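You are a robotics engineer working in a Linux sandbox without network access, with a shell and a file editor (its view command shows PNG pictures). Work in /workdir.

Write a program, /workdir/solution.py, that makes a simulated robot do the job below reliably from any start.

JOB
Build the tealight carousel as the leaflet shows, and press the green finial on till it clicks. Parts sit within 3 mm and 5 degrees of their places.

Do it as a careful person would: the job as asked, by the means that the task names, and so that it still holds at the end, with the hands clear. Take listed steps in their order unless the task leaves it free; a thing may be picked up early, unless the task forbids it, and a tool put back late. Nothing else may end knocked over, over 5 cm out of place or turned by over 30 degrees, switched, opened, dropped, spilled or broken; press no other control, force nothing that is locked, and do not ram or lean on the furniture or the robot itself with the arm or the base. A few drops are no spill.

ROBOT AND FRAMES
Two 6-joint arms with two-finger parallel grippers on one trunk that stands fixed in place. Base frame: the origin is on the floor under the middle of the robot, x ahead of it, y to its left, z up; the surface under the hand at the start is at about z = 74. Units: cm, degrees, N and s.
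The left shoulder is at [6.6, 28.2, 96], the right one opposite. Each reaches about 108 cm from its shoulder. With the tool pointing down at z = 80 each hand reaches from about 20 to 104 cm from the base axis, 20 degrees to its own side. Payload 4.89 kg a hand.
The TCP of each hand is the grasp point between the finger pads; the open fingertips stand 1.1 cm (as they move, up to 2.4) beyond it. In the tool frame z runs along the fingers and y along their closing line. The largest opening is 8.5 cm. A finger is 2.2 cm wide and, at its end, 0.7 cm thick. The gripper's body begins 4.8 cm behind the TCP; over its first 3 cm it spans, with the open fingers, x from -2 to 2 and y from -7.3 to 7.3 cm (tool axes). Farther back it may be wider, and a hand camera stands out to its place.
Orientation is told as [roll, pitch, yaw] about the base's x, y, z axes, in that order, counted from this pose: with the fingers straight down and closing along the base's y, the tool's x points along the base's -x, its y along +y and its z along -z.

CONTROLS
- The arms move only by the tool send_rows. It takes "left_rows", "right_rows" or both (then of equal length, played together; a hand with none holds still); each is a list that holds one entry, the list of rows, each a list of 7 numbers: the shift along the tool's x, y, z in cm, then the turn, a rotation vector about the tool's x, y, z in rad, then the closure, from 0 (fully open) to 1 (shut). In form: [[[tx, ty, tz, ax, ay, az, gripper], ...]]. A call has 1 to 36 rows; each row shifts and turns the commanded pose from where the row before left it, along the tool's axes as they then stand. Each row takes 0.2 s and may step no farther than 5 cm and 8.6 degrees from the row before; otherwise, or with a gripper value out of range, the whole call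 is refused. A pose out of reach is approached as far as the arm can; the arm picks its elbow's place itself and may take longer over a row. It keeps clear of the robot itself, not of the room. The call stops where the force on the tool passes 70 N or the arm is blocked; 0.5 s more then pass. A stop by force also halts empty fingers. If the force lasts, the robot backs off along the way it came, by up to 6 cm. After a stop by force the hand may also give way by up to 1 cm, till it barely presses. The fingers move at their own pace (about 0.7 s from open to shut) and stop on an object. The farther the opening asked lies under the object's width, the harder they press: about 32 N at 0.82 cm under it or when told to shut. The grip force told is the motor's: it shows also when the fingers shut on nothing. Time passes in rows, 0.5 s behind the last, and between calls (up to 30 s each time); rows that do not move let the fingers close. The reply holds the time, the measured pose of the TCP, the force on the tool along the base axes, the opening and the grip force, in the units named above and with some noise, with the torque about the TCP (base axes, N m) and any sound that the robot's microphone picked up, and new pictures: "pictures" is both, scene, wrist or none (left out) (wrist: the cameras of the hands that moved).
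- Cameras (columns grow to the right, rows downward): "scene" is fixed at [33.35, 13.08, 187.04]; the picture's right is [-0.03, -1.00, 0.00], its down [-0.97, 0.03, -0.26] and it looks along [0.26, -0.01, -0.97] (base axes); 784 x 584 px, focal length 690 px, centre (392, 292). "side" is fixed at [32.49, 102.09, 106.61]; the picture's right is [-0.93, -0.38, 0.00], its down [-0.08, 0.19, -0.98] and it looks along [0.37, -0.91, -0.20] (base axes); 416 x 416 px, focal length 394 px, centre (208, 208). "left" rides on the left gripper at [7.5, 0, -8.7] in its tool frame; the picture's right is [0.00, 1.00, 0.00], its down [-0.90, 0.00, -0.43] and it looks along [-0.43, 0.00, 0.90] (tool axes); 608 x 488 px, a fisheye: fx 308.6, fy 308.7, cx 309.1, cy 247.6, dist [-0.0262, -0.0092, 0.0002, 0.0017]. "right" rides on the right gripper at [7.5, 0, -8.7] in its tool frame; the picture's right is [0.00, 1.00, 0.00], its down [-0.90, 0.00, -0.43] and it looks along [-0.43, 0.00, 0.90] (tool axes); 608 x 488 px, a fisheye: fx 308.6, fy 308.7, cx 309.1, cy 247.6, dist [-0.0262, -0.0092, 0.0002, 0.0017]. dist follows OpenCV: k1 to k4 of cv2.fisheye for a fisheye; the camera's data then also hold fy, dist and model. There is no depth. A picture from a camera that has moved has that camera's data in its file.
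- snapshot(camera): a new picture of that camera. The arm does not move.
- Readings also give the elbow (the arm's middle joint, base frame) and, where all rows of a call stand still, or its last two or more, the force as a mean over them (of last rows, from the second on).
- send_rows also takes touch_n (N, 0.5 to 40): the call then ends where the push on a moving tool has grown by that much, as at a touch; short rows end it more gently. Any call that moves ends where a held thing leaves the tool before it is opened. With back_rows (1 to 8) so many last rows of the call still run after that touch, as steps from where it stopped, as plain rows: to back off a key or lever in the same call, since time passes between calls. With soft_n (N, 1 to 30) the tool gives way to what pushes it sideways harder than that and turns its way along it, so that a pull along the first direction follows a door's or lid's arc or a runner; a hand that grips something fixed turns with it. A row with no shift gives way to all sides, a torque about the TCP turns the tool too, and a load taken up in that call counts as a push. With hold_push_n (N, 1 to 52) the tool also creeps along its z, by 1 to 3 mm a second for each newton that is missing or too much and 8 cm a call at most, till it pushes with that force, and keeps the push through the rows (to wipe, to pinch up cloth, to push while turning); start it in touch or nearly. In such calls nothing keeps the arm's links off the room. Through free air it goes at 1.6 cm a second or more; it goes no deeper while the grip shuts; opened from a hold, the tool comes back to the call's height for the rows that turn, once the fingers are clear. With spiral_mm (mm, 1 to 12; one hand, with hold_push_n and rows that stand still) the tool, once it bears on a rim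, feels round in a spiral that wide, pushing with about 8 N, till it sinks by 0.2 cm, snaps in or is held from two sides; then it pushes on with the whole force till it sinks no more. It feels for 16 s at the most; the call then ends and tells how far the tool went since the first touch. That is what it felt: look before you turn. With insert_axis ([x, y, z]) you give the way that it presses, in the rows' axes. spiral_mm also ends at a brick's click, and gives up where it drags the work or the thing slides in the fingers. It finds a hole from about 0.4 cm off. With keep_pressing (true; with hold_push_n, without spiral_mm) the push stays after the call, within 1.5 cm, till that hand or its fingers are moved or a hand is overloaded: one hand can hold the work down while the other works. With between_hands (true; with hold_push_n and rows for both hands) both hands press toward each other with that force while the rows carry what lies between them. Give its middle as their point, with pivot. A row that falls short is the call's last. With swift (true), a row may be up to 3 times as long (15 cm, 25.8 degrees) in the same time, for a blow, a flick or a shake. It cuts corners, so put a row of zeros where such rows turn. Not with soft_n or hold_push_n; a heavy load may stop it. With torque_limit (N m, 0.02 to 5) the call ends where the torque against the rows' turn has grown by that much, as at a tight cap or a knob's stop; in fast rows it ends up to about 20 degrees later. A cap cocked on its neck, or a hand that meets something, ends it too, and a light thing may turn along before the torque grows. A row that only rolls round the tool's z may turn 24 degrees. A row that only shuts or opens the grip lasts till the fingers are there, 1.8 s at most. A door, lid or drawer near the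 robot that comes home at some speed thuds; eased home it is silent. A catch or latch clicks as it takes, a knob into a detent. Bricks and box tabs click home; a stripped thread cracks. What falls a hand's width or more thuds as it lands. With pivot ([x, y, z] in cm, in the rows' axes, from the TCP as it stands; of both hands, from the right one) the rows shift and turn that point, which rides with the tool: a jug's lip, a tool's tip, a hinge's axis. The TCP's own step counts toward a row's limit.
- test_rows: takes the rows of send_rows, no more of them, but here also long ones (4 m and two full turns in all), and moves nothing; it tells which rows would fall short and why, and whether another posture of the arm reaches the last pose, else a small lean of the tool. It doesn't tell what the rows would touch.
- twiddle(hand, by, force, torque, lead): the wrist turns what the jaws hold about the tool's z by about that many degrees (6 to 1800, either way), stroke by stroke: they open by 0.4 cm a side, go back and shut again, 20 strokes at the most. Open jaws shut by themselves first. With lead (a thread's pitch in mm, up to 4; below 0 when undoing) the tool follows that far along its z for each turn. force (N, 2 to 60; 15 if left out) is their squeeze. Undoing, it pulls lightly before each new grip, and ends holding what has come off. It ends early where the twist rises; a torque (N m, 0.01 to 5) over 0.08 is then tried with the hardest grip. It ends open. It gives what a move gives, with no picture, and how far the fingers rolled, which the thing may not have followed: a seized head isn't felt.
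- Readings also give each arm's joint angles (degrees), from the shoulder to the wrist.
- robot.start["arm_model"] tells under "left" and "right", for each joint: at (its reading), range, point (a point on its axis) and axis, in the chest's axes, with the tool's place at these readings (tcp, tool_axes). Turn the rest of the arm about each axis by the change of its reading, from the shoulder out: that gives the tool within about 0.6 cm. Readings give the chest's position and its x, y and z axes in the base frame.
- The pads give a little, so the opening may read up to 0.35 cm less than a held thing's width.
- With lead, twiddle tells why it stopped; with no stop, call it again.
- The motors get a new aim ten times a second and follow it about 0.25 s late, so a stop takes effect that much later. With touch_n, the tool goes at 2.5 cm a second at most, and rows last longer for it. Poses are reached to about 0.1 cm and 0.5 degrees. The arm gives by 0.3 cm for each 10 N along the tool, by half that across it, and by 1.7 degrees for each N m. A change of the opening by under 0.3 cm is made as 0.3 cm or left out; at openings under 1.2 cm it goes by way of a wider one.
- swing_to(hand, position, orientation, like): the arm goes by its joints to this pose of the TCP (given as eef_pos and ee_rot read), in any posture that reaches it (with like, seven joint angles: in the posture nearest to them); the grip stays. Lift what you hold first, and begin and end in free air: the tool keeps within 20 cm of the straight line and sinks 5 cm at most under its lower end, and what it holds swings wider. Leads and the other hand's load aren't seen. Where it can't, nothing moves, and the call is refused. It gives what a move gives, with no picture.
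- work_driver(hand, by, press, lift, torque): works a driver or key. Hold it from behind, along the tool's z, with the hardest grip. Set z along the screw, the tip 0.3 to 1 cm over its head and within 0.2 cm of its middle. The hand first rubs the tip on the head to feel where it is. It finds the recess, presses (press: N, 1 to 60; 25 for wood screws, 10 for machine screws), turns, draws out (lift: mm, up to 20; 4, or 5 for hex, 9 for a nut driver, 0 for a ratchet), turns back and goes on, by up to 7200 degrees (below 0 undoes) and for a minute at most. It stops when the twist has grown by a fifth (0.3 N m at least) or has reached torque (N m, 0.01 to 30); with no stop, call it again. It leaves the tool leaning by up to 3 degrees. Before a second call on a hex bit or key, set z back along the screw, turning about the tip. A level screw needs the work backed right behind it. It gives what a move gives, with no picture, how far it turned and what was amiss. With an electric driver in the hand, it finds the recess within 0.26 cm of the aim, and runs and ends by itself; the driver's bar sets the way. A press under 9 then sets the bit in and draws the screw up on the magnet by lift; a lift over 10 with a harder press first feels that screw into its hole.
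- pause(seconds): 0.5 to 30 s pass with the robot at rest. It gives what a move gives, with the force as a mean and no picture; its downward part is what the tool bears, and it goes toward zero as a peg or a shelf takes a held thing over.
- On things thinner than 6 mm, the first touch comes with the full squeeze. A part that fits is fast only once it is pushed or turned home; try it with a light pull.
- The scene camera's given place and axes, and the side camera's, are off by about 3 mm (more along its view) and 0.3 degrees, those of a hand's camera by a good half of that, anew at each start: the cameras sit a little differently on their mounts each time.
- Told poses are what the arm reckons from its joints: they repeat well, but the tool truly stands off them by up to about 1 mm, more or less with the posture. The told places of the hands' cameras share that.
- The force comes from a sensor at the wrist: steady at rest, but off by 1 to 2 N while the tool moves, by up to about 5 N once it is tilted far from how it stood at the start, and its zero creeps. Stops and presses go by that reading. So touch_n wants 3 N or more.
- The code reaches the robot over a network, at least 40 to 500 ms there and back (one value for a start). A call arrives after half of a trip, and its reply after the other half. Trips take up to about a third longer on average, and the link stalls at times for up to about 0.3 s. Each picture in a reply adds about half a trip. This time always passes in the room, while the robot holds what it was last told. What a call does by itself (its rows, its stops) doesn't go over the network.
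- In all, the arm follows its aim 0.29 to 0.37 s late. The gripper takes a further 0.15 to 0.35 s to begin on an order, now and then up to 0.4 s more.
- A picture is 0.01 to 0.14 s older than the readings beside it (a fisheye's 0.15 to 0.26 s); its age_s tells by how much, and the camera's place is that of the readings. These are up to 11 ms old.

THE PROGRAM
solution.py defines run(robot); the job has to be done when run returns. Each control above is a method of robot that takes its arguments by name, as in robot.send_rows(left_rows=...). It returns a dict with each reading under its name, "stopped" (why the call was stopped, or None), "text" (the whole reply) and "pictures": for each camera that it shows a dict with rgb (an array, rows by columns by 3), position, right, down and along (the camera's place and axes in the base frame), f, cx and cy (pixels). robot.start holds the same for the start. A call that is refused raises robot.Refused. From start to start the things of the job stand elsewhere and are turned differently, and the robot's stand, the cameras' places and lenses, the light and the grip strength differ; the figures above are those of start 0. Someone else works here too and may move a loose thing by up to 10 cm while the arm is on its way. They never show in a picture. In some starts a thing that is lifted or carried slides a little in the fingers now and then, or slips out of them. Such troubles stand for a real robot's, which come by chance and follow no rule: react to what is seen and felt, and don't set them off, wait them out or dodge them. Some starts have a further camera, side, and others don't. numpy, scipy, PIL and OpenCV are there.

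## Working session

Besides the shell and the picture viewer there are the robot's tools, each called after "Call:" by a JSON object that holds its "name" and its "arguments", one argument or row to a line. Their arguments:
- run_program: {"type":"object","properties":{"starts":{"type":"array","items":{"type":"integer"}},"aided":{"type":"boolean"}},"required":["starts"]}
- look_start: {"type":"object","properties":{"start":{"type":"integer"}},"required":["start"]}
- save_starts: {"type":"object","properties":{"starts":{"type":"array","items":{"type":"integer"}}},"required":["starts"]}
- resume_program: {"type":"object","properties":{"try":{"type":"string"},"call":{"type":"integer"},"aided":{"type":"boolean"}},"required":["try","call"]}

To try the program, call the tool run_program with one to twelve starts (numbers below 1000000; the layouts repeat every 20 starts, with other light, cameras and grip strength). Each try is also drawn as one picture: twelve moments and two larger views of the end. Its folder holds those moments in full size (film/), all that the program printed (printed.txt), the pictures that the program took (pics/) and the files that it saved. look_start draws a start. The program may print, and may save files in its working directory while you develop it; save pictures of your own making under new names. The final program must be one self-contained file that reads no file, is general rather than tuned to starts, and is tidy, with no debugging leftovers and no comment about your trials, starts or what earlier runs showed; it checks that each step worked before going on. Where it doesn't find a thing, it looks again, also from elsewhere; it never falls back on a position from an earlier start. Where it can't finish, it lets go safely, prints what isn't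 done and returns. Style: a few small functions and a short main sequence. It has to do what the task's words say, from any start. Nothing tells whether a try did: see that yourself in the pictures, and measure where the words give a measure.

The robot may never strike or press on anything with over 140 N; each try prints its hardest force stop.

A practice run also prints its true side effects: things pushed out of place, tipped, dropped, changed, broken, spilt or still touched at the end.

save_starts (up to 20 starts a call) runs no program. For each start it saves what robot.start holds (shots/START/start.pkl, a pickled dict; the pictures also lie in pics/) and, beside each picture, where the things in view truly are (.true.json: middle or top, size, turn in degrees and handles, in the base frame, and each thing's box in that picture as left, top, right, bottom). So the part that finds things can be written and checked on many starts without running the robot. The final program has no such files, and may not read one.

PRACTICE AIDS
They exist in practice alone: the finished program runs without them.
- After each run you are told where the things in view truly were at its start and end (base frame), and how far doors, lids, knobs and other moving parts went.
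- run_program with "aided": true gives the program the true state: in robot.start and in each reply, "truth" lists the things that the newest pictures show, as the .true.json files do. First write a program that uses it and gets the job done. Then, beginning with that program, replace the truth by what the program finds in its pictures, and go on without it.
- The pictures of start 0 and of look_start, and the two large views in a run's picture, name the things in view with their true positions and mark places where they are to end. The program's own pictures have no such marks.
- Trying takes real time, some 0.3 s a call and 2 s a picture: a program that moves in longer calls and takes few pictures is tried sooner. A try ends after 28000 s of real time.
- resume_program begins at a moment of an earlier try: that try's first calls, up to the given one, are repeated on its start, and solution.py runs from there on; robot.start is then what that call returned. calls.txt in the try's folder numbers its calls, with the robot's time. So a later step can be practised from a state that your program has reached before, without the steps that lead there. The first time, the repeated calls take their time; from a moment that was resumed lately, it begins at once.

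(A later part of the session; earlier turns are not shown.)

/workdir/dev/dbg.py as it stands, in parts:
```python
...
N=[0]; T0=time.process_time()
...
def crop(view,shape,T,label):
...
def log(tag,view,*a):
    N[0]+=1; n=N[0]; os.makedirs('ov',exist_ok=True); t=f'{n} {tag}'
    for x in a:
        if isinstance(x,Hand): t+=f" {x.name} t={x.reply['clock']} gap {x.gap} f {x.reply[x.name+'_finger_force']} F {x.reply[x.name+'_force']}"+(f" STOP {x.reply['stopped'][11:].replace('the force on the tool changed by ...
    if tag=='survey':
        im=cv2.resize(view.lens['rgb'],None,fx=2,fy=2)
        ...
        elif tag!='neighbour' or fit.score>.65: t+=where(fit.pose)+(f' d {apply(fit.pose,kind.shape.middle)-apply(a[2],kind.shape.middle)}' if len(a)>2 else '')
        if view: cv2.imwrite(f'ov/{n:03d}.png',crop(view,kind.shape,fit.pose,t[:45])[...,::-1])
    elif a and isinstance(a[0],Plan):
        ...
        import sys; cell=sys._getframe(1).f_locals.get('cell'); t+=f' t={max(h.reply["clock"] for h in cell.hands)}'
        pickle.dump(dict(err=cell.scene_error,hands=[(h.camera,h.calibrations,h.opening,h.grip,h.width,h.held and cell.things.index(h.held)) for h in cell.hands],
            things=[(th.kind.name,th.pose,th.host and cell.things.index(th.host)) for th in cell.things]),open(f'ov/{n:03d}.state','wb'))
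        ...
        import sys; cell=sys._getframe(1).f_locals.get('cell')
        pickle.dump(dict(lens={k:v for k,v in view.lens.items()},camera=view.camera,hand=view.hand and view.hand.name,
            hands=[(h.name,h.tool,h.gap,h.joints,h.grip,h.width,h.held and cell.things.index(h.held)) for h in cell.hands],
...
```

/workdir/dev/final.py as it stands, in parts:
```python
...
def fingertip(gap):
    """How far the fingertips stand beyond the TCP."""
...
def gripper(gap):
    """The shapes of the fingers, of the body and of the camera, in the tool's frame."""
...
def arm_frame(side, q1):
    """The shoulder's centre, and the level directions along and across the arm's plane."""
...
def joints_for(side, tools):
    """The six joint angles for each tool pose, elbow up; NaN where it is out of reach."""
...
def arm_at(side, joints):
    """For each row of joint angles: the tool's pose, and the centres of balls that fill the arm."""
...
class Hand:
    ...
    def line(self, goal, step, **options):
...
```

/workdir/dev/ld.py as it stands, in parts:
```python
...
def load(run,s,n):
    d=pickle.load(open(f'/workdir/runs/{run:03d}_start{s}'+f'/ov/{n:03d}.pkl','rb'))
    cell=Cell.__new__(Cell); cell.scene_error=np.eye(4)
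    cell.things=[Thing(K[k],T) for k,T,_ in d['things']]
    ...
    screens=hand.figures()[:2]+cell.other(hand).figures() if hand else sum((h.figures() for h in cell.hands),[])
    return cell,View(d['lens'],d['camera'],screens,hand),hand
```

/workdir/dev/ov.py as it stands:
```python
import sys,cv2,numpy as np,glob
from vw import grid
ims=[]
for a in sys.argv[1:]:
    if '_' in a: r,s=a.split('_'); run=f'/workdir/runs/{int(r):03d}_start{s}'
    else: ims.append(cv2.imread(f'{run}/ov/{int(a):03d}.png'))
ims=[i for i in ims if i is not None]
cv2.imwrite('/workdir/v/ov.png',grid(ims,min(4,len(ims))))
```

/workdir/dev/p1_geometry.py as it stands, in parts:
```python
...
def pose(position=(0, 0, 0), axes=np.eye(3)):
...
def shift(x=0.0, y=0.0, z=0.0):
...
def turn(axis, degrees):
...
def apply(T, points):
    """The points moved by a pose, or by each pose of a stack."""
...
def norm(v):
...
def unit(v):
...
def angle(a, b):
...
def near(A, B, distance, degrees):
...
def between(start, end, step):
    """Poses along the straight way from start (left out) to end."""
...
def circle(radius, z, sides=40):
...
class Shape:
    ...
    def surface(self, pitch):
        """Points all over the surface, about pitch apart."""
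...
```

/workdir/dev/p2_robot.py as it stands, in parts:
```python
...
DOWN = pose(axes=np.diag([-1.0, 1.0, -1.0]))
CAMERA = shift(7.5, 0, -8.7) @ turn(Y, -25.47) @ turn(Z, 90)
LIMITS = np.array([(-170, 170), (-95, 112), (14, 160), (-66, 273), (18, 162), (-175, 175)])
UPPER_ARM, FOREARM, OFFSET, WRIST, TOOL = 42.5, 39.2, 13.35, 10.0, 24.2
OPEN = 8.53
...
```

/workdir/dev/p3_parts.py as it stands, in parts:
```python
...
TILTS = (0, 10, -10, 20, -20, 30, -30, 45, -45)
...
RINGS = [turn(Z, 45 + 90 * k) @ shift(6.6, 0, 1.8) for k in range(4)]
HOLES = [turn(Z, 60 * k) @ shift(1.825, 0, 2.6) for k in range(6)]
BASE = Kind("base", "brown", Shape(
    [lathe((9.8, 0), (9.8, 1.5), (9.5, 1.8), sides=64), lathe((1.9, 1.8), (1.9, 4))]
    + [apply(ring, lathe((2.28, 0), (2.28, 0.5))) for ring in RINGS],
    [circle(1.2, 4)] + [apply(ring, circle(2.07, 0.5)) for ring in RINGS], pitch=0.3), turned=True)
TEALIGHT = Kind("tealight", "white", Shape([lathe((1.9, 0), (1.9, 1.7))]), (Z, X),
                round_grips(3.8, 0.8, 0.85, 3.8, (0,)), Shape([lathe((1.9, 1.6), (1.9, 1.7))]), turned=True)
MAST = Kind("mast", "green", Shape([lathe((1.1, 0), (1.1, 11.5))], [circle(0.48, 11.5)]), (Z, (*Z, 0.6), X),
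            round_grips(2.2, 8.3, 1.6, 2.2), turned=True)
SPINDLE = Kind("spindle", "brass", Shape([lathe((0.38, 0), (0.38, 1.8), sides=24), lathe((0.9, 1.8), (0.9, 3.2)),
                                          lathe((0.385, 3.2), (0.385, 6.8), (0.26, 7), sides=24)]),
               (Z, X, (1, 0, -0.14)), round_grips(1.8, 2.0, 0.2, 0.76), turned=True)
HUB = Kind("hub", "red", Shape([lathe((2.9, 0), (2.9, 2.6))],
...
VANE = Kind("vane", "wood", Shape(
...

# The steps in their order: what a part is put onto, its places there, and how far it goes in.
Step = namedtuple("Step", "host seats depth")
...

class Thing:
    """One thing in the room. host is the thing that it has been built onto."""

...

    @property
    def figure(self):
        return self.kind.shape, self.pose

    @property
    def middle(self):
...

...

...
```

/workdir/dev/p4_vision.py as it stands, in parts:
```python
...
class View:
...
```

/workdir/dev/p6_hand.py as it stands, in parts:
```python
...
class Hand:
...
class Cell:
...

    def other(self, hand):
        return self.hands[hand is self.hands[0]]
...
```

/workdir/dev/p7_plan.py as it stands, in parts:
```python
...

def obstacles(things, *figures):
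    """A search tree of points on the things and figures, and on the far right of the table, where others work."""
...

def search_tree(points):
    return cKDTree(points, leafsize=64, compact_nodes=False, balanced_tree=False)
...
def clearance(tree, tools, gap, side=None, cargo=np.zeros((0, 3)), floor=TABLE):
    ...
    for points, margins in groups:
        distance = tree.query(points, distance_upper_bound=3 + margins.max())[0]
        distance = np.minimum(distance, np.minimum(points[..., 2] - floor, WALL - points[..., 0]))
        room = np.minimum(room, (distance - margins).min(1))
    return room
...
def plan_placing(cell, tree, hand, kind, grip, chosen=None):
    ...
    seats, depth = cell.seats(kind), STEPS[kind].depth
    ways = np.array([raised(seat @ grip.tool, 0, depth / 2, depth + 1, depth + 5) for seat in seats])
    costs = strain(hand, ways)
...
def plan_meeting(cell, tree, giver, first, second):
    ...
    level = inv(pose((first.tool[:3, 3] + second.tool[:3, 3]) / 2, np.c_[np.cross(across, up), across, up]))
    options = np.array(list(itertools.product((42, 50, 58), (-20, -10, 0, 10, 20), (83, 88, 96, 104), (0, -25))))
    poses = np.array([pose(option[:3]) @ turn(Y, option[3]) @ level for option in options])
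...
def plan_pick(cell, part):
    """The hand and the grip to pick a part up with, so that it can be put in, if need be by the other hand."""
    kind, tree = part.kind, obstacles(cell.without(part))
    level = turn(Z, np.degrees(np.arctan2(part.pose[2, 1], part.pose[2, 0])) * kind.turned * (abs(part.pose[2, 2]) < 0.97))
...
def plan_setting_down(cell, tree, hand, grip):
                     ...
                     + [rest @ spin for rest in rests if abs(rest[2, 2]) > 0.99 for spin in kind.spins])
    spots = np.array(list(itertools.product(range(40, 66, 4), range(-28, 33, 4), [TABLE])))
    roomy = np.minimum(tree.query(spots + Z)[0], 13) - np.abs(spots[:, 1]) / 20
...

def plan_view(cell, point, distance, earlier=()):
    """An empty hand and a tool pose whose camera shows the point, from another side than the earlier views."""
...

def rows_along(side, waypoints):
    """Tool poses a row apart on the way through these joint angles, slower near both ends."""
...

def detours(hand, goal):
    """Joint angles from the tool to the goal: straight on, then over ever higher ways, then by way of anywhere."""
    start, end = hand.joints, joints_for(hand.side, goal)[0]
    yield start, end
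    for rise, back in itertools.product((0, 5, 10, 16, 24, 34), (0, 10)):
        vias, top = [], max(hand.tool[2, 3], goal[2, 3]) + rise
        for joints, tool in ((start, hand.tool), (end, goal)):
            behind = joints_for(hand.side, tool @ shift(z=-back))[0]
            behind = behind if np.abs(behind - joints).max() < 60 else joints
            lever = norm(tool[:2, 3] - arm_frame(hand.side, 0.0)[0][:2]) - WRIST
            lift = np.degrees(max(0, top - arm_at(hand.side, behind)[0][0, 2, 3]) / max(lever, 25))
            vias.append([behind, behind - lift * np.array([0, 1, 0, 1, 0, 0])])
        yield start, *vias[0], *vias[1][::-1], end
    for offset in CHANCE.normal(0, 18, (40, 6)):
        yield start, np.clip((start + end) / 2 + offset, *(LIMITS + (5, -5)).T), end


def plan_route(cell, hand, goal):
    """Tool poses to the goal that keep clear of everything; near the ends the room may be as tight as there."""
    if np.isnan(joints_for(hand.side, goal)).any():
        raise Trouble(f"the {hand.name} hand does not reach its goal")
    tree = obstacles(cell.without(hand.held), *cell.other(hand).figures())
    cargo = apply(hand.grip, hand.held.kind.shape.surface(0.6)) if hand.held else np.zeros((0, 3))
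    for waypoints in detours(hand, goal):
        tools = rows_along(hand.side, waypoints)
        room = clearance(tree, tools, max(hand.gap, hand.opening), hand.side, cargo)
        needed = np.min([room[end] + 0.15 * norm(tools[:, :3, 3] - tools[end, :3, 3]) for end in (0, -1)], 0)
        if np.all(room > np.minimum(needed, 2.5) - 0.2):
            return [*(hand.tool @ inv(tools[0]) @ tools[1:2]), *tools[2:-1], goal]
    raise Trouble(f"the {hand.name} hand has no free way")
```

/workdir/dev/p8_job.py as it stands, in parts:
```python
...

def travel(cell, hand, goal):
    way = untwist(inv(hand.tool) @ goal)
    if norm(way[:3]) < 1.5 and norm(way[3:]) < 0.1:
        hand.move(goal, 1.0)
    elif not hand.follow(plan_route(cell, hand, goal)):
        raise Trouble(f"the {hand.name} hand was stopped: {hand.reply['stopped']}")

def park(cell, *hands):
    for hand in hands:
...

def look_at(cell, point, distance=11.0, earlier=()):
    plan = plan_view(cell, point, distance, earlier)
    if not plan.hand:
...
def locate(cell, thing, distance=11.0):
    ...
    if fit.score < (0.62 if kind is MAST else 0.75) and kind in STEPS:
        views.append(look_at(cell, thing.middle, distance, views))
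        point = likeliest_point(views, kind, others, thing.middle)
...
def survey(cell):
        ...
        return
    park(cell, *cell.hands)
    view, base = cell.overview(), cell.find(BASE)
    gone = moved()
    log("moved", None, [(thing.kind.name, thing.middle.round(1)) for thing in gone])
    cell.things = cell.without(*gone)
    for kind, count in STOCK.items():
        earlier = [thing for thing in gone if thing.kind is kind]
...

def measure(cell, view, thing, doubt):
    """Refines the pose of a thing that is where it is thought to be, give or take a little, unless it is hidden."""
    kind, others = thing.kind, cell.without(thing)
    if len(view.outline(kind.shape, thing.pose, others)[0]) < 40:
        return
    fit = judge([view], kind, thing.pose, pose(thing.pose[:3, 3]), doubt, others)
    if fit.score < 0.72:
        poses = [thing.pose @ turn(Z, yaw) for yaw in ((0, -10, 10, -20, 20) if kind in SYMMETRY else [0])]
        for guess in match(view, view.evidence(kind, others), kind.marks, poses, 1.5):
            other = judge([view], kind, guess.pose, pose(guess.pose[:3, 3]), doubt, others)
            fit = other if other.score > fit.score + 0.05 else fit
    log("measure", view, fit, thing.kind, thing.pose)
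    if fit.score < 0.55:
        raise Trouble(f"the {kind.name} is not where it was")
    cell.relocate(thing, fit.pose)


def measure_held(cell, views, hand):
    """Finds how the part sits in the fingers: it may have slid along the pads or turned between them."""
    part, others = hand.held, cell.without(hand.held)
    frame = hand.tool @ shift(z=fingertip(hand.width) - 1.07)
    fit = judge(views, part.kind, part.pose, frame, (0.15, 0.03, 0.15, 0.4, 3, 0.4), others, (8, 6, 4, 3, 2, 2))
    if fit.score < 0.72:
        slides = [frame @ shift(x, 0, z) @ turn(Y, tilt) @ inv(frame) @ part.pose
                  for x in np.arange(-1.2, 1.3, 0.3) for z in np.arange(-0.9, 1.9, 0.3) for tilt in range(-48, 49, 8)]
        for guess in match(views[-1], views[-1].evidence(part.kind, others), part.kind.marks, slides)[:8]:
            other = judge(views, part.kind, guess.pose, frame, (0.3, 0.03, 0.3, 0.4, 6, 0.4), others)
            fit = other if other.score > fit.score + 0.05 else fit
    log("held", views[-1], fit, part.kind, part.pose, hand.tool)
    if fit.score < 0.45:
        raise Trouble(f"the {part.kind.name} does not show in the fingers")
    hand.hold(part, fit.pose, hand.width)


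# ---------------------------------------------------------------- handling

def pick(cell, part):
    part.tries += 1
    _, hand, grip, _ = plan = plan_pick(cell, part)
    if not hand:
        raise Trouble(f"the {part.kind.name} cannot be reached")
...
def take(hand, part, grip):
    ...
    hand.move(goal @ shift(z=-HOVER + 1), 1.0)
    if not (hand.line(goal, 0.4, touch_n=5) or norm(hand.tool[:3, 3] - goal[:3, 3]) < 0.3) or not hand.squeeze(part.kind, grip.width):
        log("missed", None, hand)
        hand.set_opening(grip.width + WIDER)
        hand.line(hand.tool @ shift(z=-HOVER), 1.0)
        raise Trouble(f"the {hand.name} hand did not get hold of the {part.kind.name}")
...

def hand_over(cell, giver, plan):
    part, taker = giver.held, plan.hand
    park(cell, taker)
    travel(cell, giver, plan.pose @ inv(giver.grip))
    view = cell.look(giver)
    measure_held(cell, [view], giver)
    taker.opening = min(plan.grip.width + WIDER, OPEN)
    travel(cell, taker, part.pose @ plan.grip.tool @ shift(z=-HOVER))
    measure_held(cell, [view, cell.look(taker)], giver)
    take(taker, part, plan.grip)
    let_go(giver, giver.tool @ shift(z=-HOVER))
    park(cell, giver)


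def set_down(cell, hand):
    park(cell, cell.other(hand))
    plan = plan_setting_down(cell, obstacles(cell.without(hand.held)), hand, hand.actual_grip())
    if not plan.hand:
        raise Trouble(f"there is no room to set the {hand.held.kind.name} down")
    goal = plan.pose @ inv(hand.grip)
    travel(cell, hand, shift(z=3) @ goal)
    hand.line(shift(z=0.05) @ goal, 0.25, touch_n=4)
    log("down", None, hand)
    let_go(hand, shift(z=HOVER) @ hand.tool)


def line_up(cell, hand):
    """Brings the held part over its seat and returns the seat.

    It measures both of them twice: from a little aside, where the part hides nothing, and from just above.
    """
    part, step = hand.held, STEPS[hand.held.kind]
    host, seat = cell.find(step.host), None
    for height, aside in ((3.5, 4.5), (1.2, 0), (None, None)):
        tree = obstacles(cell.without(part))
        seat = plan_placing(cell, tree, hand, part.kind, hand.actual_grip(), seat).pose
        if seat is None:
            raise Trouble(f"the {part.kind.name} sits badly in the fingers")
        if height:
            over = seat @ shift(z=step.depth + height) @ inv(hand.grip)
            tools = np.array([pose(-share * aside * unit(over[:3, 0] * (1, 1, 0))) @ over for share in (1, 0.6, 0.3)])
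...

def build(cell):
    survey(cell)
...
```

View /workdir/v/t8.png

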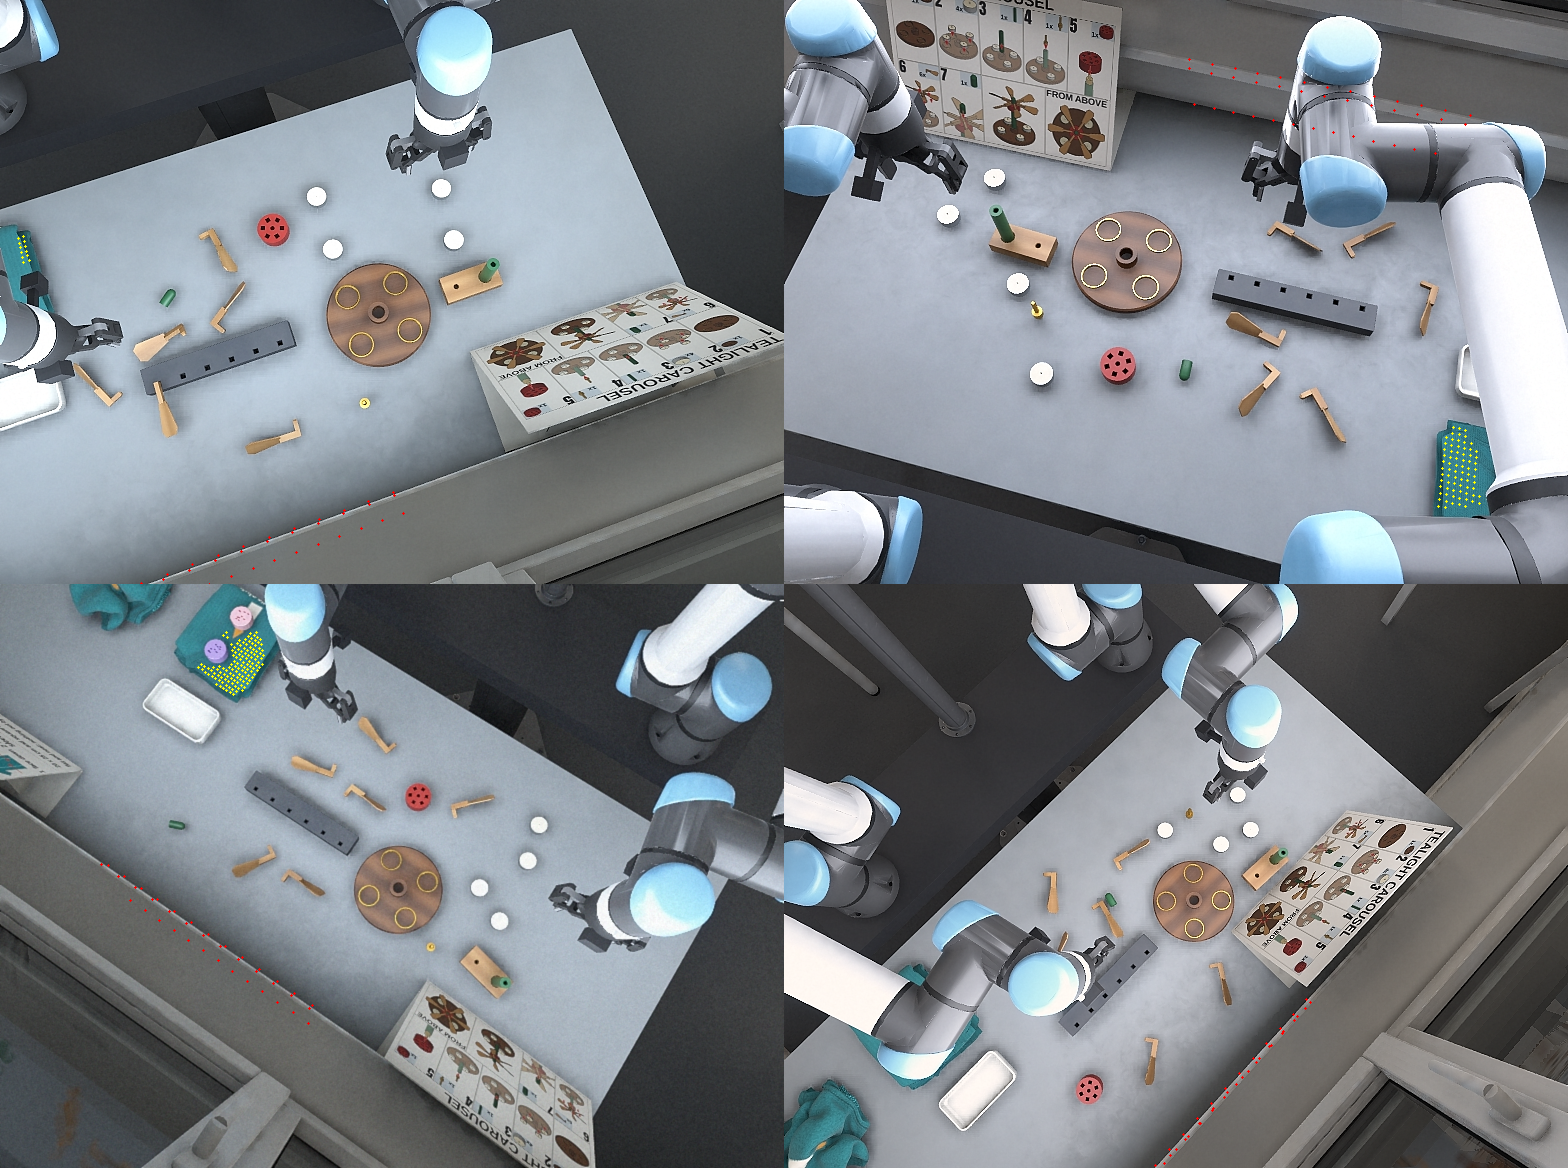

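```bash
cd /workdir/dev; cat > ed.py <<'EOF'
def sub(f,a,b,n=1):
    t=open(f).read(); assert t.count(a)>=1,(f,a); open(f,'w').write(t.replace(a,b) if n==0 else t.replace(a,b,n))
def cut(f,a,b,new):
    t=open(f).read(); i=t.index(a); j=t.index(b,i+1) if b else len(t); open(f,'w').write(t[:i]+new+t[j:])
EOF
python - <<'EOF'
from ed import *
P='p7_plan.py'
cut(P,'def obstacles','def search_tree','''def obstacles(cell, left_out=None, hands=()):
    """A search tree of points on the room, on the things but the one left out, and on the arms of these hands."""
    clouds = [KEEP_OFF.surface(1.2), WALL.surface(1.2) + (cell.wall - 1.2) * X, cell.cloth]
    clouds += [apply(thing.pose, thing.kind.shape.surface(np.clip(thing.kind.shape.radius / 25, 0.25, 1)))
               for thing in cell.without(left_out)]
    clouds += [apply(T, shape.surface(1.5 if shape in BALLS.values() else 0.6)) for hand in hands for shape, T in hand.figures()]
    return search_tree(np.vstack(clouds))


''')
sub(P,'''        distance = tree.query(points, distance_upper_bound=3 + margins.max())[0]
        distance = np.minimum(distance, np.minimum(points[..., 2] - floor, WALL - points[..., 0]))
''','''        distance = np.minimum(tree.query(points, distance_upper_bound=3 + margins.max())[0], points[..., 2] - floor)
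''')
sub(P,'raised(seat @ grip.tool, 0, depth / 2, depth + 1, depth + 5)','raised(seat @ grip.tool, min(depth / 4, 0.4), depth / 2, depth + 1, depth + 5)')
sub(P,'itertools.product((42, 50, 58), (-20','itertools.product(cell.wall - np.array([57, 49, 41]), (-20')
sub(P,'kind, tree = part.kind, obstacles(cell.without(part))','kind, tree = part.kind, obstacles(cell, part)')
sub(P,'spots = np.array(list(itertools.product(range(40, 66, 4), range(-28, 33, 4), [TABLE])))','spots = box(cell.wall - np.arange(33, 60, 4), range(-28, 33, 4), [TABLE])')
cut(P,'def plan_view','def rows_along','''def plan_view(cell, point, distance, sights):
    """An empty hand and a tool pose whose camera shows the point from about one of the wanted directions."""
    tree = obstacles(cell, hands=[hand for hand in cell.hands if hand.held])
    leans = [np.eye(4)] + [turn(axis, tilt) for axis in circle(1, 0, 8) for tilt in (20, 40, 60)]
    tools = np.array([pose(point) @ lean @ turn(Z, yaw) @ DOWN @ shift(z=-distance - extra)
                      for lean in leans for yaw in range(0, 360, 30) for extra in (0, 5)])
    eyes, hands = (tools @ CAMERA)[:, :3, 3] - point, [hand for hand in cell.hands if not hand.held]
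    costs = (angle(eyes[:, None], sights).min(1) / 30) ** 2 + (angle(tools[:, :3, 2], -Z) / 50) ** 2 + norm(eyes) / 15
    costs = np.concatenate([costs + strain(hand, tools[:, None]) for hand in hands])

    def complete(index):
        hand, tool = hands[index // len(tools)], tools[index % len(tools)]
        return Plan(costs[index] + crowding(clearance(tree, tool[None], OPEN, hand.side)[0] - 1.5), hand, None, tool)

    return cheapest(costs, complete, 12)


def plan_pressing(cell, top):
    """A hand and a tool pose that set the shut fingertips on a point, as upright as can be."""
    tree, tools = obstacles(cell), []
    for yaw, tilt in itertools.product(range(0, 360, 30), TILTS):
        lowest = np.array([0.7 * np.sign(tilt), 0, fingertip(0)])
        tools.append(pose(top) @ turn(Z, yaw) @ DOWN @ turn(Y, -tilt) @ pose(-lowest))
    ways = np.array([raised(tool, 0.5, 3, -2) for tool in tools])
    costs = np.concatenate([(angle(ways[:, 0, :3, 2], -Z) / 15) ** 2 + strain(hand, ways) for hand in cell.hands])

    def complete(index):
        hand, number = cell.hands[index // len(tools)], index % len(tools)
        return Plan(costs[index] + crowding(clearance(tree, ways[number, :2], 0, hand.side).min()), hand, None, tools[number])

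    return cheapest(costs, complete, 6)


''')
cut(P,'def detours',None,'''def detours(hand, goal):
    """Joint angles from the tool to the goal: straight on, then over ever higher ways, then over ways drawn by chance."""
    start, end = hand.joints, joints_for(hand.side, goal)[0]
    yield start, end
    plain = [(rise, -back * Z, -back * Z, 0) for rise in (0, 5, 10, 16, 24, 34) for back in (0, 10)]
    drawn = [(CHANCE.uniform(-10, 30), *CHANCE.normal(-5 * Z, 5, (2, 3)), number % 2) for number in range(150)]
    for rise, *retreats, swerve in plain + drawn:
        vias, top = [], max(hand.tool[2, 3], goal[2, 3]) + rise
        for joints, tool, retreat in zip((start, end), (hand.tool, goal), retreats):
            behind = joints_for(hand.side, tool @ pose(retreat))[0]
            behind = behind if np.abs(behind - joints).max() < 60 else joints
            lever = norm(tool[:2, 3] - arm_frame(hand.side, 0.0)[0][:2]) - WRIST
            lift = np.degrees(max(0, top - arm_at(hand.side, behind)[0][0, 2, 3]) / max(lever, 25))
            vias.append([behind, behind - lift * np.array([0, 1, 0, 1, 0, 0])])
        middle = (vias[0][1] + vias[1][1]) / 2 + swerve * CHANCE.normal(0, 15, 6)
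        yield start, *vias[0], np.clip(middle, *(LIMITS + (4, -4)).T), *vias[1][::-1], end


def plan_route(cell, hand, goal):
    """Tool poses to the goal that keep clear of everything; near the ends the room may be as tight as there."""
    if np.isnan(joints_for(hand.side, goal)).any():
        raise Trouble(f"the {hand.name} hand does not reach its goal")
    tree = obstacles(cell, hand.held, [cell.other(hand)])
    cargo = apply(hand.grip, hand.held.kind.shape.surface(0.6)) if hand.held else np.zeros((0, 3))
    for number, waypoints in enumerate(detours(hand, goal)):
        tools = rows_along(hand.side, waypoints)
        room, caution = clearance(tree, tools, max(hand.gap, hand.opening), hand.side, cargo), min(1, 30 / (number + 10))
        needed = np.min([room[end] + 0.15 * caution * norm(tools[:, :3, 3] - tools[end, :3, 3]) for end in (0, -1)], 0)
        if np.all(room > np.minimum(needed, 0.8 + 1.7 * caution) - 0.2):
            return [*(hand.tool @ inv(tools[0]) @ tools[1:2]), *tools[2:-1], goal]
    raise Trouble(f"the {hand.name} hand has no free way")
''')
J='p8_job.py'
cut(J,'def travel','def park','''def travel(cell, hand, goal):
    hand.go(between(hand.tool, goal, 1.0) if near(hand.tool, goal, 1.5, 6) else plan_route(cell, hand, goal))


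''')
sub(J,'''def look_at(cell, point, distance=11.0, earlier=()):
    plan = plan_view(cell, point, distance, earlier)''','''def look_at(cell, point, distance=11.0, sights=(Z,)):
    plan = plan_view(cell, point, distance, np.array(sights))''')
sub(J,'views.append(look_at(cell, thing.middle, distance, views))','views.append(look_at(cell, thing.middle, distance, circle(1, 1.1, 8)))')
sub(J,'''    gone = moved()
''','''    gone = moved()
    if not base:
        cell.wall, cell.cloth = find_wall(view), np.vstack([cell.cloth, find_cloth(view)])
''')
cut(J,'def measure(','# ---------------------------------------------------------------- handling','''def measure(cell, view, thing, doubt):
    """Refines the pose of a thing that is where it is thought to be, give or take a little, unless it is hidden."""
    def best(poses):
        return max((judge([view], kind, T, pose(T[:3, 3]), doubt, others) for T in poses), key=lambda fit: fit.score)

    kind, others = thing.kind, cell.without(thing)
    if len(view.outline(kind.shape, thing.pose, others)[0]) < 40:
        return
    fit = best(thing.pose @ turn(Z, yaw) for yaw in ((0, -2, 2) if kind is BASE else [0]))
    if fit.score < 0.72:
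        poses = [thing.pose @ turn(Z, yaw) for yaw in (range(-24, 25, 6) if kind in SYMMETRY else [0])]
        other = best(guess.pose for guess in match(view, view.evidence(kind, others), kind.marks, poses, 1.5))
        fit = other if other.score > fit.score + 0.05 else fit
    log("measure", view, fit, thing.kind, thing.pose)
    if fit.score < 0.55:
        raise Trouble(f"the {kind.name} is not where it was")
    cell.relocate(thing, fit.pose)


def measure_held(cell, views, hand):
    part = hand.held
    fit = find_grip(views, hand, cell.without(part))
    log("held", views, fit, part.kind, part.pose, hand.tool)
    if fit.score < 0.45:
        raise Trouble(f"the {part.kind.name} does not show in the fingers")
    hand.hold(part, fit.pose, hand.width)


def look_from_beside(cell, hand, host):
    """The other hand's view of a held part, if it gets one, brought into line with the host under that part."""
    try:
        view = look_at(cell, hand.held.pose[:3, 3], 9, [side * hand.tool[:3, 1] + 0.55 * Z for side in (1, -1)])
    except Trouble as trouble:
        log("noside", None, trouble)
        return []
    fit = refine([view], host.kind.shape, host.pose, pose(host.middle), (0.12, 0.12, 0.12, 0.01, 0.01, 0.01), cell.without(host))
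    log("side", view, fit, host.kind, host.pose)
    if fit.score > 0.5:
        view.camera = host.pose @ inv(fit.pose) @ view.camera
    return [view]


''')
sub(J,'hand.line(goal, 0.4, touch_n=5) or','hand.feel(goal, 0.4) or')
sub(J,'''        hand.line(hand.tool @ shift(z=-HOVER), 1.0)''','''        hand.move(hand.tool @ shift(z=-HOVER), 1.0)''')
cut(J,'def hand_over','def build','''def hand_over(cell, giver, plan):
    """Passes the part on, unless it has slid so far that the hands would meet."""
    part, taker = giver.held, plan.hand
    park(cell, taker)
    travel(cell, giver, plan.pose @ inv(giver.grip))
    view = cell.look(giver)
    taker.opening = min(plan.grip.width + WIDER, OPEN)
    travel(cell, taker, part.pose @ plan.grip.tool @ shift(z=-HOVER))
    measure_held(cell, [view, cell.look(taker)], giver)
    tools = backed(part.pose @ plan.grip.tool, 0, 1.5, 3.5)
    if strain(taker, tools[None]) < np.inf and clearance(obstacles(cell, part, [giver]), tools, taker.opening).min() > -0.1:
        take(taker, part, plan.grip)
        let_go(giver, giver.tool @ shift(z=-HOVER))
        park(cell, giver)


def set_down(cell, hand):
    park(cell, cell.other(hand))
    plan = plan_setting_down(cell, obstacles(cell, hand.held), hand, hand.actual_grip())
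    if not plan.hand:
        raise Trouble(f"there is no room to set the {hand.held.kind.name} down")
    goal = plan.pose @ inv(hand.grip)
    travel(cell, hand, shift(z=3) @ goal)
    hand.feel(shift(z=0.05) @ goal, 0.25)
    log("down", None, hand)
    let_go(hand, shift(z=HOVER) @ hand.tool)


def line_up(cell, hand):
    """Brings the held part over its seat and returns that seat, or None if the grip does not suit any.

    The host is measured from a little aside, where the part hides nothing, and again from just above.
    """
    part, step = hand.held, STEPS[hand.held.kind]
    host, seat, tree = cell.find(step.host), None, obstacles(cell, hand.held)
    for height, aside in ((3.5, 4.5), (1.5, 0)):
        seat = plan_placing(cell, tree, hand, part.kind, hand.actual_grip(), seat).pose
        if seat is None:
            return None
        over = seat @ shift(z=step.depth + height) @ inv(hand.grip)
        tools = np.array([pose(-share * aside * unit(over[:3, 0] * (1, 1, 0))) @ over for share in (1, 0.6, 0.3)])
        free = (clearance(tree, tools, hand.width, hand.side) > 0.5) & (strain(hand, tools[:, None]) < np.inf)
        travel(cell, hand, [*tools[free], over][0])
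        view = cell.look(hand)
        measure(cell, view, cell.find(BASE), (0.3, 0.3, 0.03, 0.05, 0.05, 3))
        if host.kind is not BASE:
            measure(cell, view, host, (0.1, 0.1, 0.03, 0.3, 0.3, 8))
        tree = obstacles(cell, part)
    measure_held(cell, [view, *look_from_beside(cell, hand, host)], hand)
    park(cell, cell.other(hand))
    return plan_placing(cell, tree, hand, part.kind, hand.actual_grip(), seat).pose


def put_in(cell, hand):
    """Lowers the held part into its seat and lets go, unless it stops short; tells whether it is in."""
    part, step = hand.held, STEPS[hand.held.kind]
    park(cell, cell.other(hand))
    seat = line_up(cell, hand)
    if seat is None:
        return False

    def tool_at(height):
        return seat @ shift(z=height) @ inv(hand.grip)

    travel(cell, hand, tool_at(step.depth + 1))
    hand.move(tool_at(step.depth + 0.35), 0.1)
    if hand.feel(tool_at(max(step.depth - 0.5, 0)), 0.08):
        hand.feel(tool_at(-0.5), 0.2)
    log("in", None, hand, inv(seat) @ part.pose)
    if (inv(seat) @ part.pose)[2, 3] > step.slack:
        hand.move(tool_at(step.depth + 2), 0.5)
        hand.whim += 0.3
        return False
    let_go(hand, shift(z=HOVER) @ hand.tool)
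    part.pose = seat
    measure(cell, cell.look(hand), part, (0.1, 0.1, 0.1, 1, 1, 3))
    log("seated", None, inv(seat) @ part.pose)
    if not cell.settle(part):
        raise Trouble(f"the {part.kind.name} does not sit right")
    return True


def install(cell, kind):
    """One go at one part: it is picked up, passed on or laid out anew as need be, and put in."""
    log("install", None, kind.name, len(cell.built(kind)))
    for _ in range(7):
        hand = next((hand for hand in cell.hands if hand.held), None)
        if not hand:
            part = seek(cell, kind)
            if cell.settle(part):
                return
            hand = pick(cell, part)
        tree, grip = obstacles(cell, hand.held), hand.actual_grip()
        if grip.final and plan_placing(cell, tree, hand, kind, grip).hand:
            if put_in(cell, hand):
                return
            continue
        plan = plan_handover(cell, tree, hand, kind, grip, placing_costs(cell, tree, kind))
        log("handover", None, plan)
        if plan.cost < SETTING_DOWN + 1:
            hand_over(cell, hand, plan)
        else:
            set_down(cell, hand)
    raise Trouble(f"no good grip on the {kind.name}")


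def press(cell, finial):
    """Presses the finial straight down with the shut fingertips, harder step by step, till it clicks."""
    _, hand, _, tool = plan_pressing(cell, apply(finial.pose, 3.4 * Z))
    if not hand:
        raise Trouble("no hand reaches the finial's top")
    park(cell, cell.other(hand))
    hand.opening = 0
    travel(cell, hand, shift(z=3) @ tool)
    hand.move(shift(z=0.8) @ tool, 0.4)
    idle, steps = hand.reply[hand.name + "_force"][2], 0
    hand.feel(shift(z=-0.6) @ tool, 0.1)
    down = 0.2 * unit(-Z - tool[2, 2] * tool[:3, 2])  # The arm gives twice as much along the tool as across it.
    while steps < 14 and not cell.clicked and not hand.reply["stopped"] or steps == 0:
        steps += 1
        hand.follow([pose(down) @ hand.tool])
        log("press", None, hand, inv(tool) @ hand.tool, cell.clicked)
        if hand.reply[hand.name + "_force"][2] - idle > 54:
            break
    hand.follow(between(hand.tool, pose(-steps * down) @ hand.tool, 0.4))
    hand.move(shift(z=3) @ tool, 0.6)
    log("pressed", None, hand, [h.sounds for h in cell.hands], [k for k in hand.reply if "left" not in k and "right" not in k])
    if not cell.clicked:
        raise Trouble("the finial did not click")


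''')
sub(J,'''    park(cell, *cell.hands)


def run''','''    if not cell.clicked:
        press(cell, cell.find(FINIAL))
    park(cell, *cell.hands)


def run''')
sub('p6_hand.py','''    def other(self, hand):''','''    @property
    def clicked(self):
        return any(sound in hand.sounds for hand in self.hands for sound in ("snap", "click"))

    def other(self, hand):''')
cut('p3_parts.py','# The steps in their order','class Thing','''# The steps in their order: what a part is put onto, its places there, how far it goes in, and how far short of
# that it may be let go.
Step = namedtuple("Step", "host seats depth slack")
STEPS = {TEALIGHT: Step(BASE, RINGS, 0.5, 0.25), MAST: Step(BASE, [shift(z=1.8)], 2.2, 0.8),
         SPINDLE: Step(MAST, [shift(z=9.7)], 1.8, 0.8), HUB: Step(SPINDLE, [shift(z=3.2)], 3.8, 1.3),
         VANE: Step(HUB, HOLES, 2.0, 0.8), FINIAL: Step(HUB, [shift(z=2.85)], 1.0, 0.4)}


''')
# debug log: several views
sub('dbg.py',"""    N[0]+=1; n=N[0];""","""    views=view if isinstance(view,list) else [view]; view=views[-1]
    N[0]+=1; n=N[0];""")
sub('dbg.py',"""+''.join(' SOUND '+l for l in x.reply['text'].split('\\n') if 'sound' in l.lower() or 'click' in l.lower())""","""+''.join(' '+l for l in x.reply.get('text','').split('\\n') if l.startswith('heard'))""")
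sub('dbg.py',"""crop(view,kind.shape,fit.pose,t[:45])[...,::-1])""","""np.hstack([crop(v,kind.shape,fit.pose,t[:45]) for v in views])[...,::-1])""")
sub('dbg.py',"""        pickle.dump(dict(lens=""","""        pickle.dump(dict(first=[(v.lens,v.camera,v.hand.name,[(None if s in BALLS.values() else 1,T) for s,T in v.screens]) for v in views[:-1]],wall=cell.wall,cloth=cell.cloth,lens=""")
sub('dbg.py',"pickle.dump(dict(err=cell.scene_error,","pickle.dump(dict(wall=cell.wall,cloth=cell.cloth,err=cell.scene_error,")
sub('ld.py',"cell.scene_error=np.eye(4)","cell.scene_error=np.eye(4); cell.wall=d.get('wall',99.6); cell.cloth=d.get('cloth',np.zeros((0,3)))")
sub('ld.py',"    return cell,View(","    cell.first=[View(l,c,cell.other(hand).figures()[:2],cell.other(hand)) for l,c,_,_ in d.get('first',[])]\n    return cell,View(")
sub('tp.py','obstacles(cell.without(part))','obstacles(cell,part)')
sub('ov.py',"grid(ims,min(4,len(ims)))","grid(tiles:=[i[:,k:k+400] if i.shape[0]==400 else i for i in ims for k in range(0,i.shape[1] if i.shape[0]==400 else 1,400)],min(4,len(tiles)))")
EOF
python - <<'EOF'
import sys; sys.path.insert(0,'/workdir/dev')
from p8_job import *
# lowest point of the shut fingertips for a tilt
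for tilt in (0,10,-10,30,45):
    T=DOWN@turn(Y,-tilt)@pose(-np.array([0.7*np.sign(tilt),0,fingertip(0)])); p=apply(T,gripper(0)[0].corners); print(tilt,p[p[:,2].argmin()].round(2))
EOF
OMP_NUM_THREADS=1 timeout 550 python tp.py 5 9 10 & OMP_NUM_THREADS=1 timeout 550 python tp.py 0 1 3; wait
```

```text
0 [-0.67  0.    0.  ]
10 [0.03 0.   0.01]
-10 [-0.03  0.    0.01]
30 [-0.28  0.   -0.02]
45 [-0.26  0.   -0.09]
5: tea l2/0 l2/1 l2/1 l2/10>10 mas l1/0 spi l2/10>10 hub r2/10>10 van r6/30h r5/30h r6/48h l5/30h>10 l6/30h>10 r7/37h fin r7/0h 5s [1, 1]
0: tea l2/1 l2/0 l2/1 l2/1 (fake) mas r1/0 spi l1/0 hub l2/0 van r5/30h l6/30h r6/31h r6/30h>10 l6/30h r6/30h>10 fin r7/0h 6s [1, 1]
9: tea l1/0 l2/0 l2/0 l2/0 mas l1/0 spi l1/0 hub l2/0 van r5/30h r15/6pDOWN r5/30h l6/30h>10 r5/30h r6/30h fin r8/45>45 5s [1, 1]
1: tea l2/0 l2/10>10 r2/0 r2/10>10 mas l1/10>10 spi r2/10>10 hub r2/10>10 van r6/36h>10 r6/30h>10 l6/31h>20 l6/30h>10 r6/30h>20 fin r8/0h>10 5s [1, 1]
10: tea l2/1 l2/0 l2/1 l2/0 mas l1/0 spi l1/0 hub r2/0 van r6/30h r5/30h r5/30h>10 r6/37h fin r7/0h 4s [1, 1]
3: tea l1/0 l1/0 l2/0 l2/10>10 mas l1/0 spi l1/1 hub l2/0 van r5/31h r6/38h r5/30h r6/38h l6/35h>10 r3/20>20 fin r7/0h 5s [1, 1]
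```

```bash
cd /workdir/dev; (OMP_NUM_THREADS=1 timeout 550 python tv.py 0 1 2 3 4 5 6 7 8 9 > /tmp/a.txt & OMP_NUM_THREADS=1 timeout 550 python tv.py 10 11 12 13 14 15 16 17 18 19 > /tmp/b.txt; wait); cat /tmp/a.txt /tmp/b.txt | sed 's/\[/ /g; s/\]//g; s/ \+/ /g; s/ \./ /g'
```

```text
0: base 88 leaf 61 bloc 81 hold 82 mast e None hub 92 fini 86 teal 68 55 93 93 94 94 vane 93 9 9 83 89 83 spin 79 5.5
1: base 96 leaf 66 bloc 84 hold 83 mast 68 hub 95 fini 91 teal 87 89 88 85 vane 89 9 81 91 85e 6 9.9 2 5 3 4 spin 89 5.6
2: base 96 leaf 62 bloc 87 hold 78 mast 72 hub 94 fini 93 teal 93 93 94e 8 11.2 7 8 vane 91 77 89 86 87 84 spin 81 4.8
3: base 92 leaf 68 bloc 83 hold 86 mast 74 hub 95 fini 89 teal 64 62 61 9 88 87 87 vane 94 91 88 76 88 82 spin 79 6.2
4: base 95 leaf 71 bloc 88 hold 89 mast 68 hub 93 fini 88 teal 94 92 91 84 vane 89 92 93 92 91 88 spin 86 4.7
5: base 91 leaf 76 bloc 8 hold 78 mast 7 hub 96 fini 83 teal 91 91 92 85 vane 86 89 89 88 87 85 spin 83 3.9
6: base 95 leaf 65 bloc 83 hold 86 mast 76 hub 94 fini 93 teal 89 89 89 88 vane 82 91 91 92 85 86 spin 89 4.1
7: base 92 leaf 61 bloc 8 hold 87 mast 62 54e 1.6 hub 93 fini 91 teal 64 57 94 9 88 83 vane 88 91 89 83 87 86 spin 73 5.0
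8: base 89 leaf 67 bloc 81 hold 49 49 54 mast 61 hub 96 fini 89 teal 9 88 92 92 vane 85 9 82 82 75e 3 3 4 15.0 2 3 spin 82 5.9
9: base 92 leaf 66 bloc 79 hold 85 mast 74 57 hub 95 fini 9 teal 88 88 87 87 vane 92 93 88 9 85 84 spin 85 5.9
10: base 91 leaf 74 bloc 82 hold 71 mast 63 hub 95 fini 88 teal 91 92 92 91 vane 9 84 81 85e 1.9 2 4 15.2 3 3 spin 82 5.1
11: base 92 leaf 69 bloc 82 hold 83 mast 58 hub 64 83 fini 82 teal 88 56 87 8 81 vane 93 9 87 9 9 68 spin 72 5.7
12: base 93 leaf 7 bloc 83 hold 75 mast 73 49 hub 93 fini 89 teal 92 94 91 89 vane 91 92 9 87 85 89 spin 71 5.1
13: base 97 leaf 67 bloc 85 hold 59 46e 3.2 mast 74 47 hub 63e 2.5 fini 88 teal 96 91 9 62 76 vane 91 86 9 86 84 91 spin 84 4.8
14: base 91 leaf 67 bloc 82 hold 55 67 mast 63 hub 95 fini 91 teal 94 95 93 92 vane 88 84 82 74 72e 8 7 6 6 6.3 6 spin 8 6.0
15: base 88 leaf 69 bloc 69 hold 84 mast e None hub 96 fini 84 teal 91 92 88 82 vane 88 88 83 79 65e 1.1 1.0 1.4 1.0 9 23.8 spin 71 5.0
16: base 93 leaf 68 bloc 85 hold 61 mast 75 hub 95 fini 83 teal 88 93 94e 8.6 3 3 3 vane 91 88 9 81 67e 3 8.5 8 3 3 3 spin 79 5.2
17: base 92e 1.6 leaf 71 bloc 85 hold 79e 1.3 mast 65e 1.5 hub 95e 1.4 fini 9e 1.3 teal 93 92 92 93e 2.0 1.7 1.6 1.9 vane 9 88 86 89 84 74e 1.2 1.3 1.2 1.2 1.4 1.3 spin 83e 1.6 5.8
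18: base 91 leaf 68 bloc 76 hold 86 mast 67 hub 95 fini 84 teal 63 71 84 84 85 85 vane 9 89 91 83 87 81 spin 87 5.6
19: base 94 leaf 74 bloc 85 hold 89 mast 71 59 hub 96 fini 88 teal 68 7 67 53 86 87 84 53 87 vane 9 9 9 85 88e 9 9 9 8 8 12.4 spin 72 5.6
```

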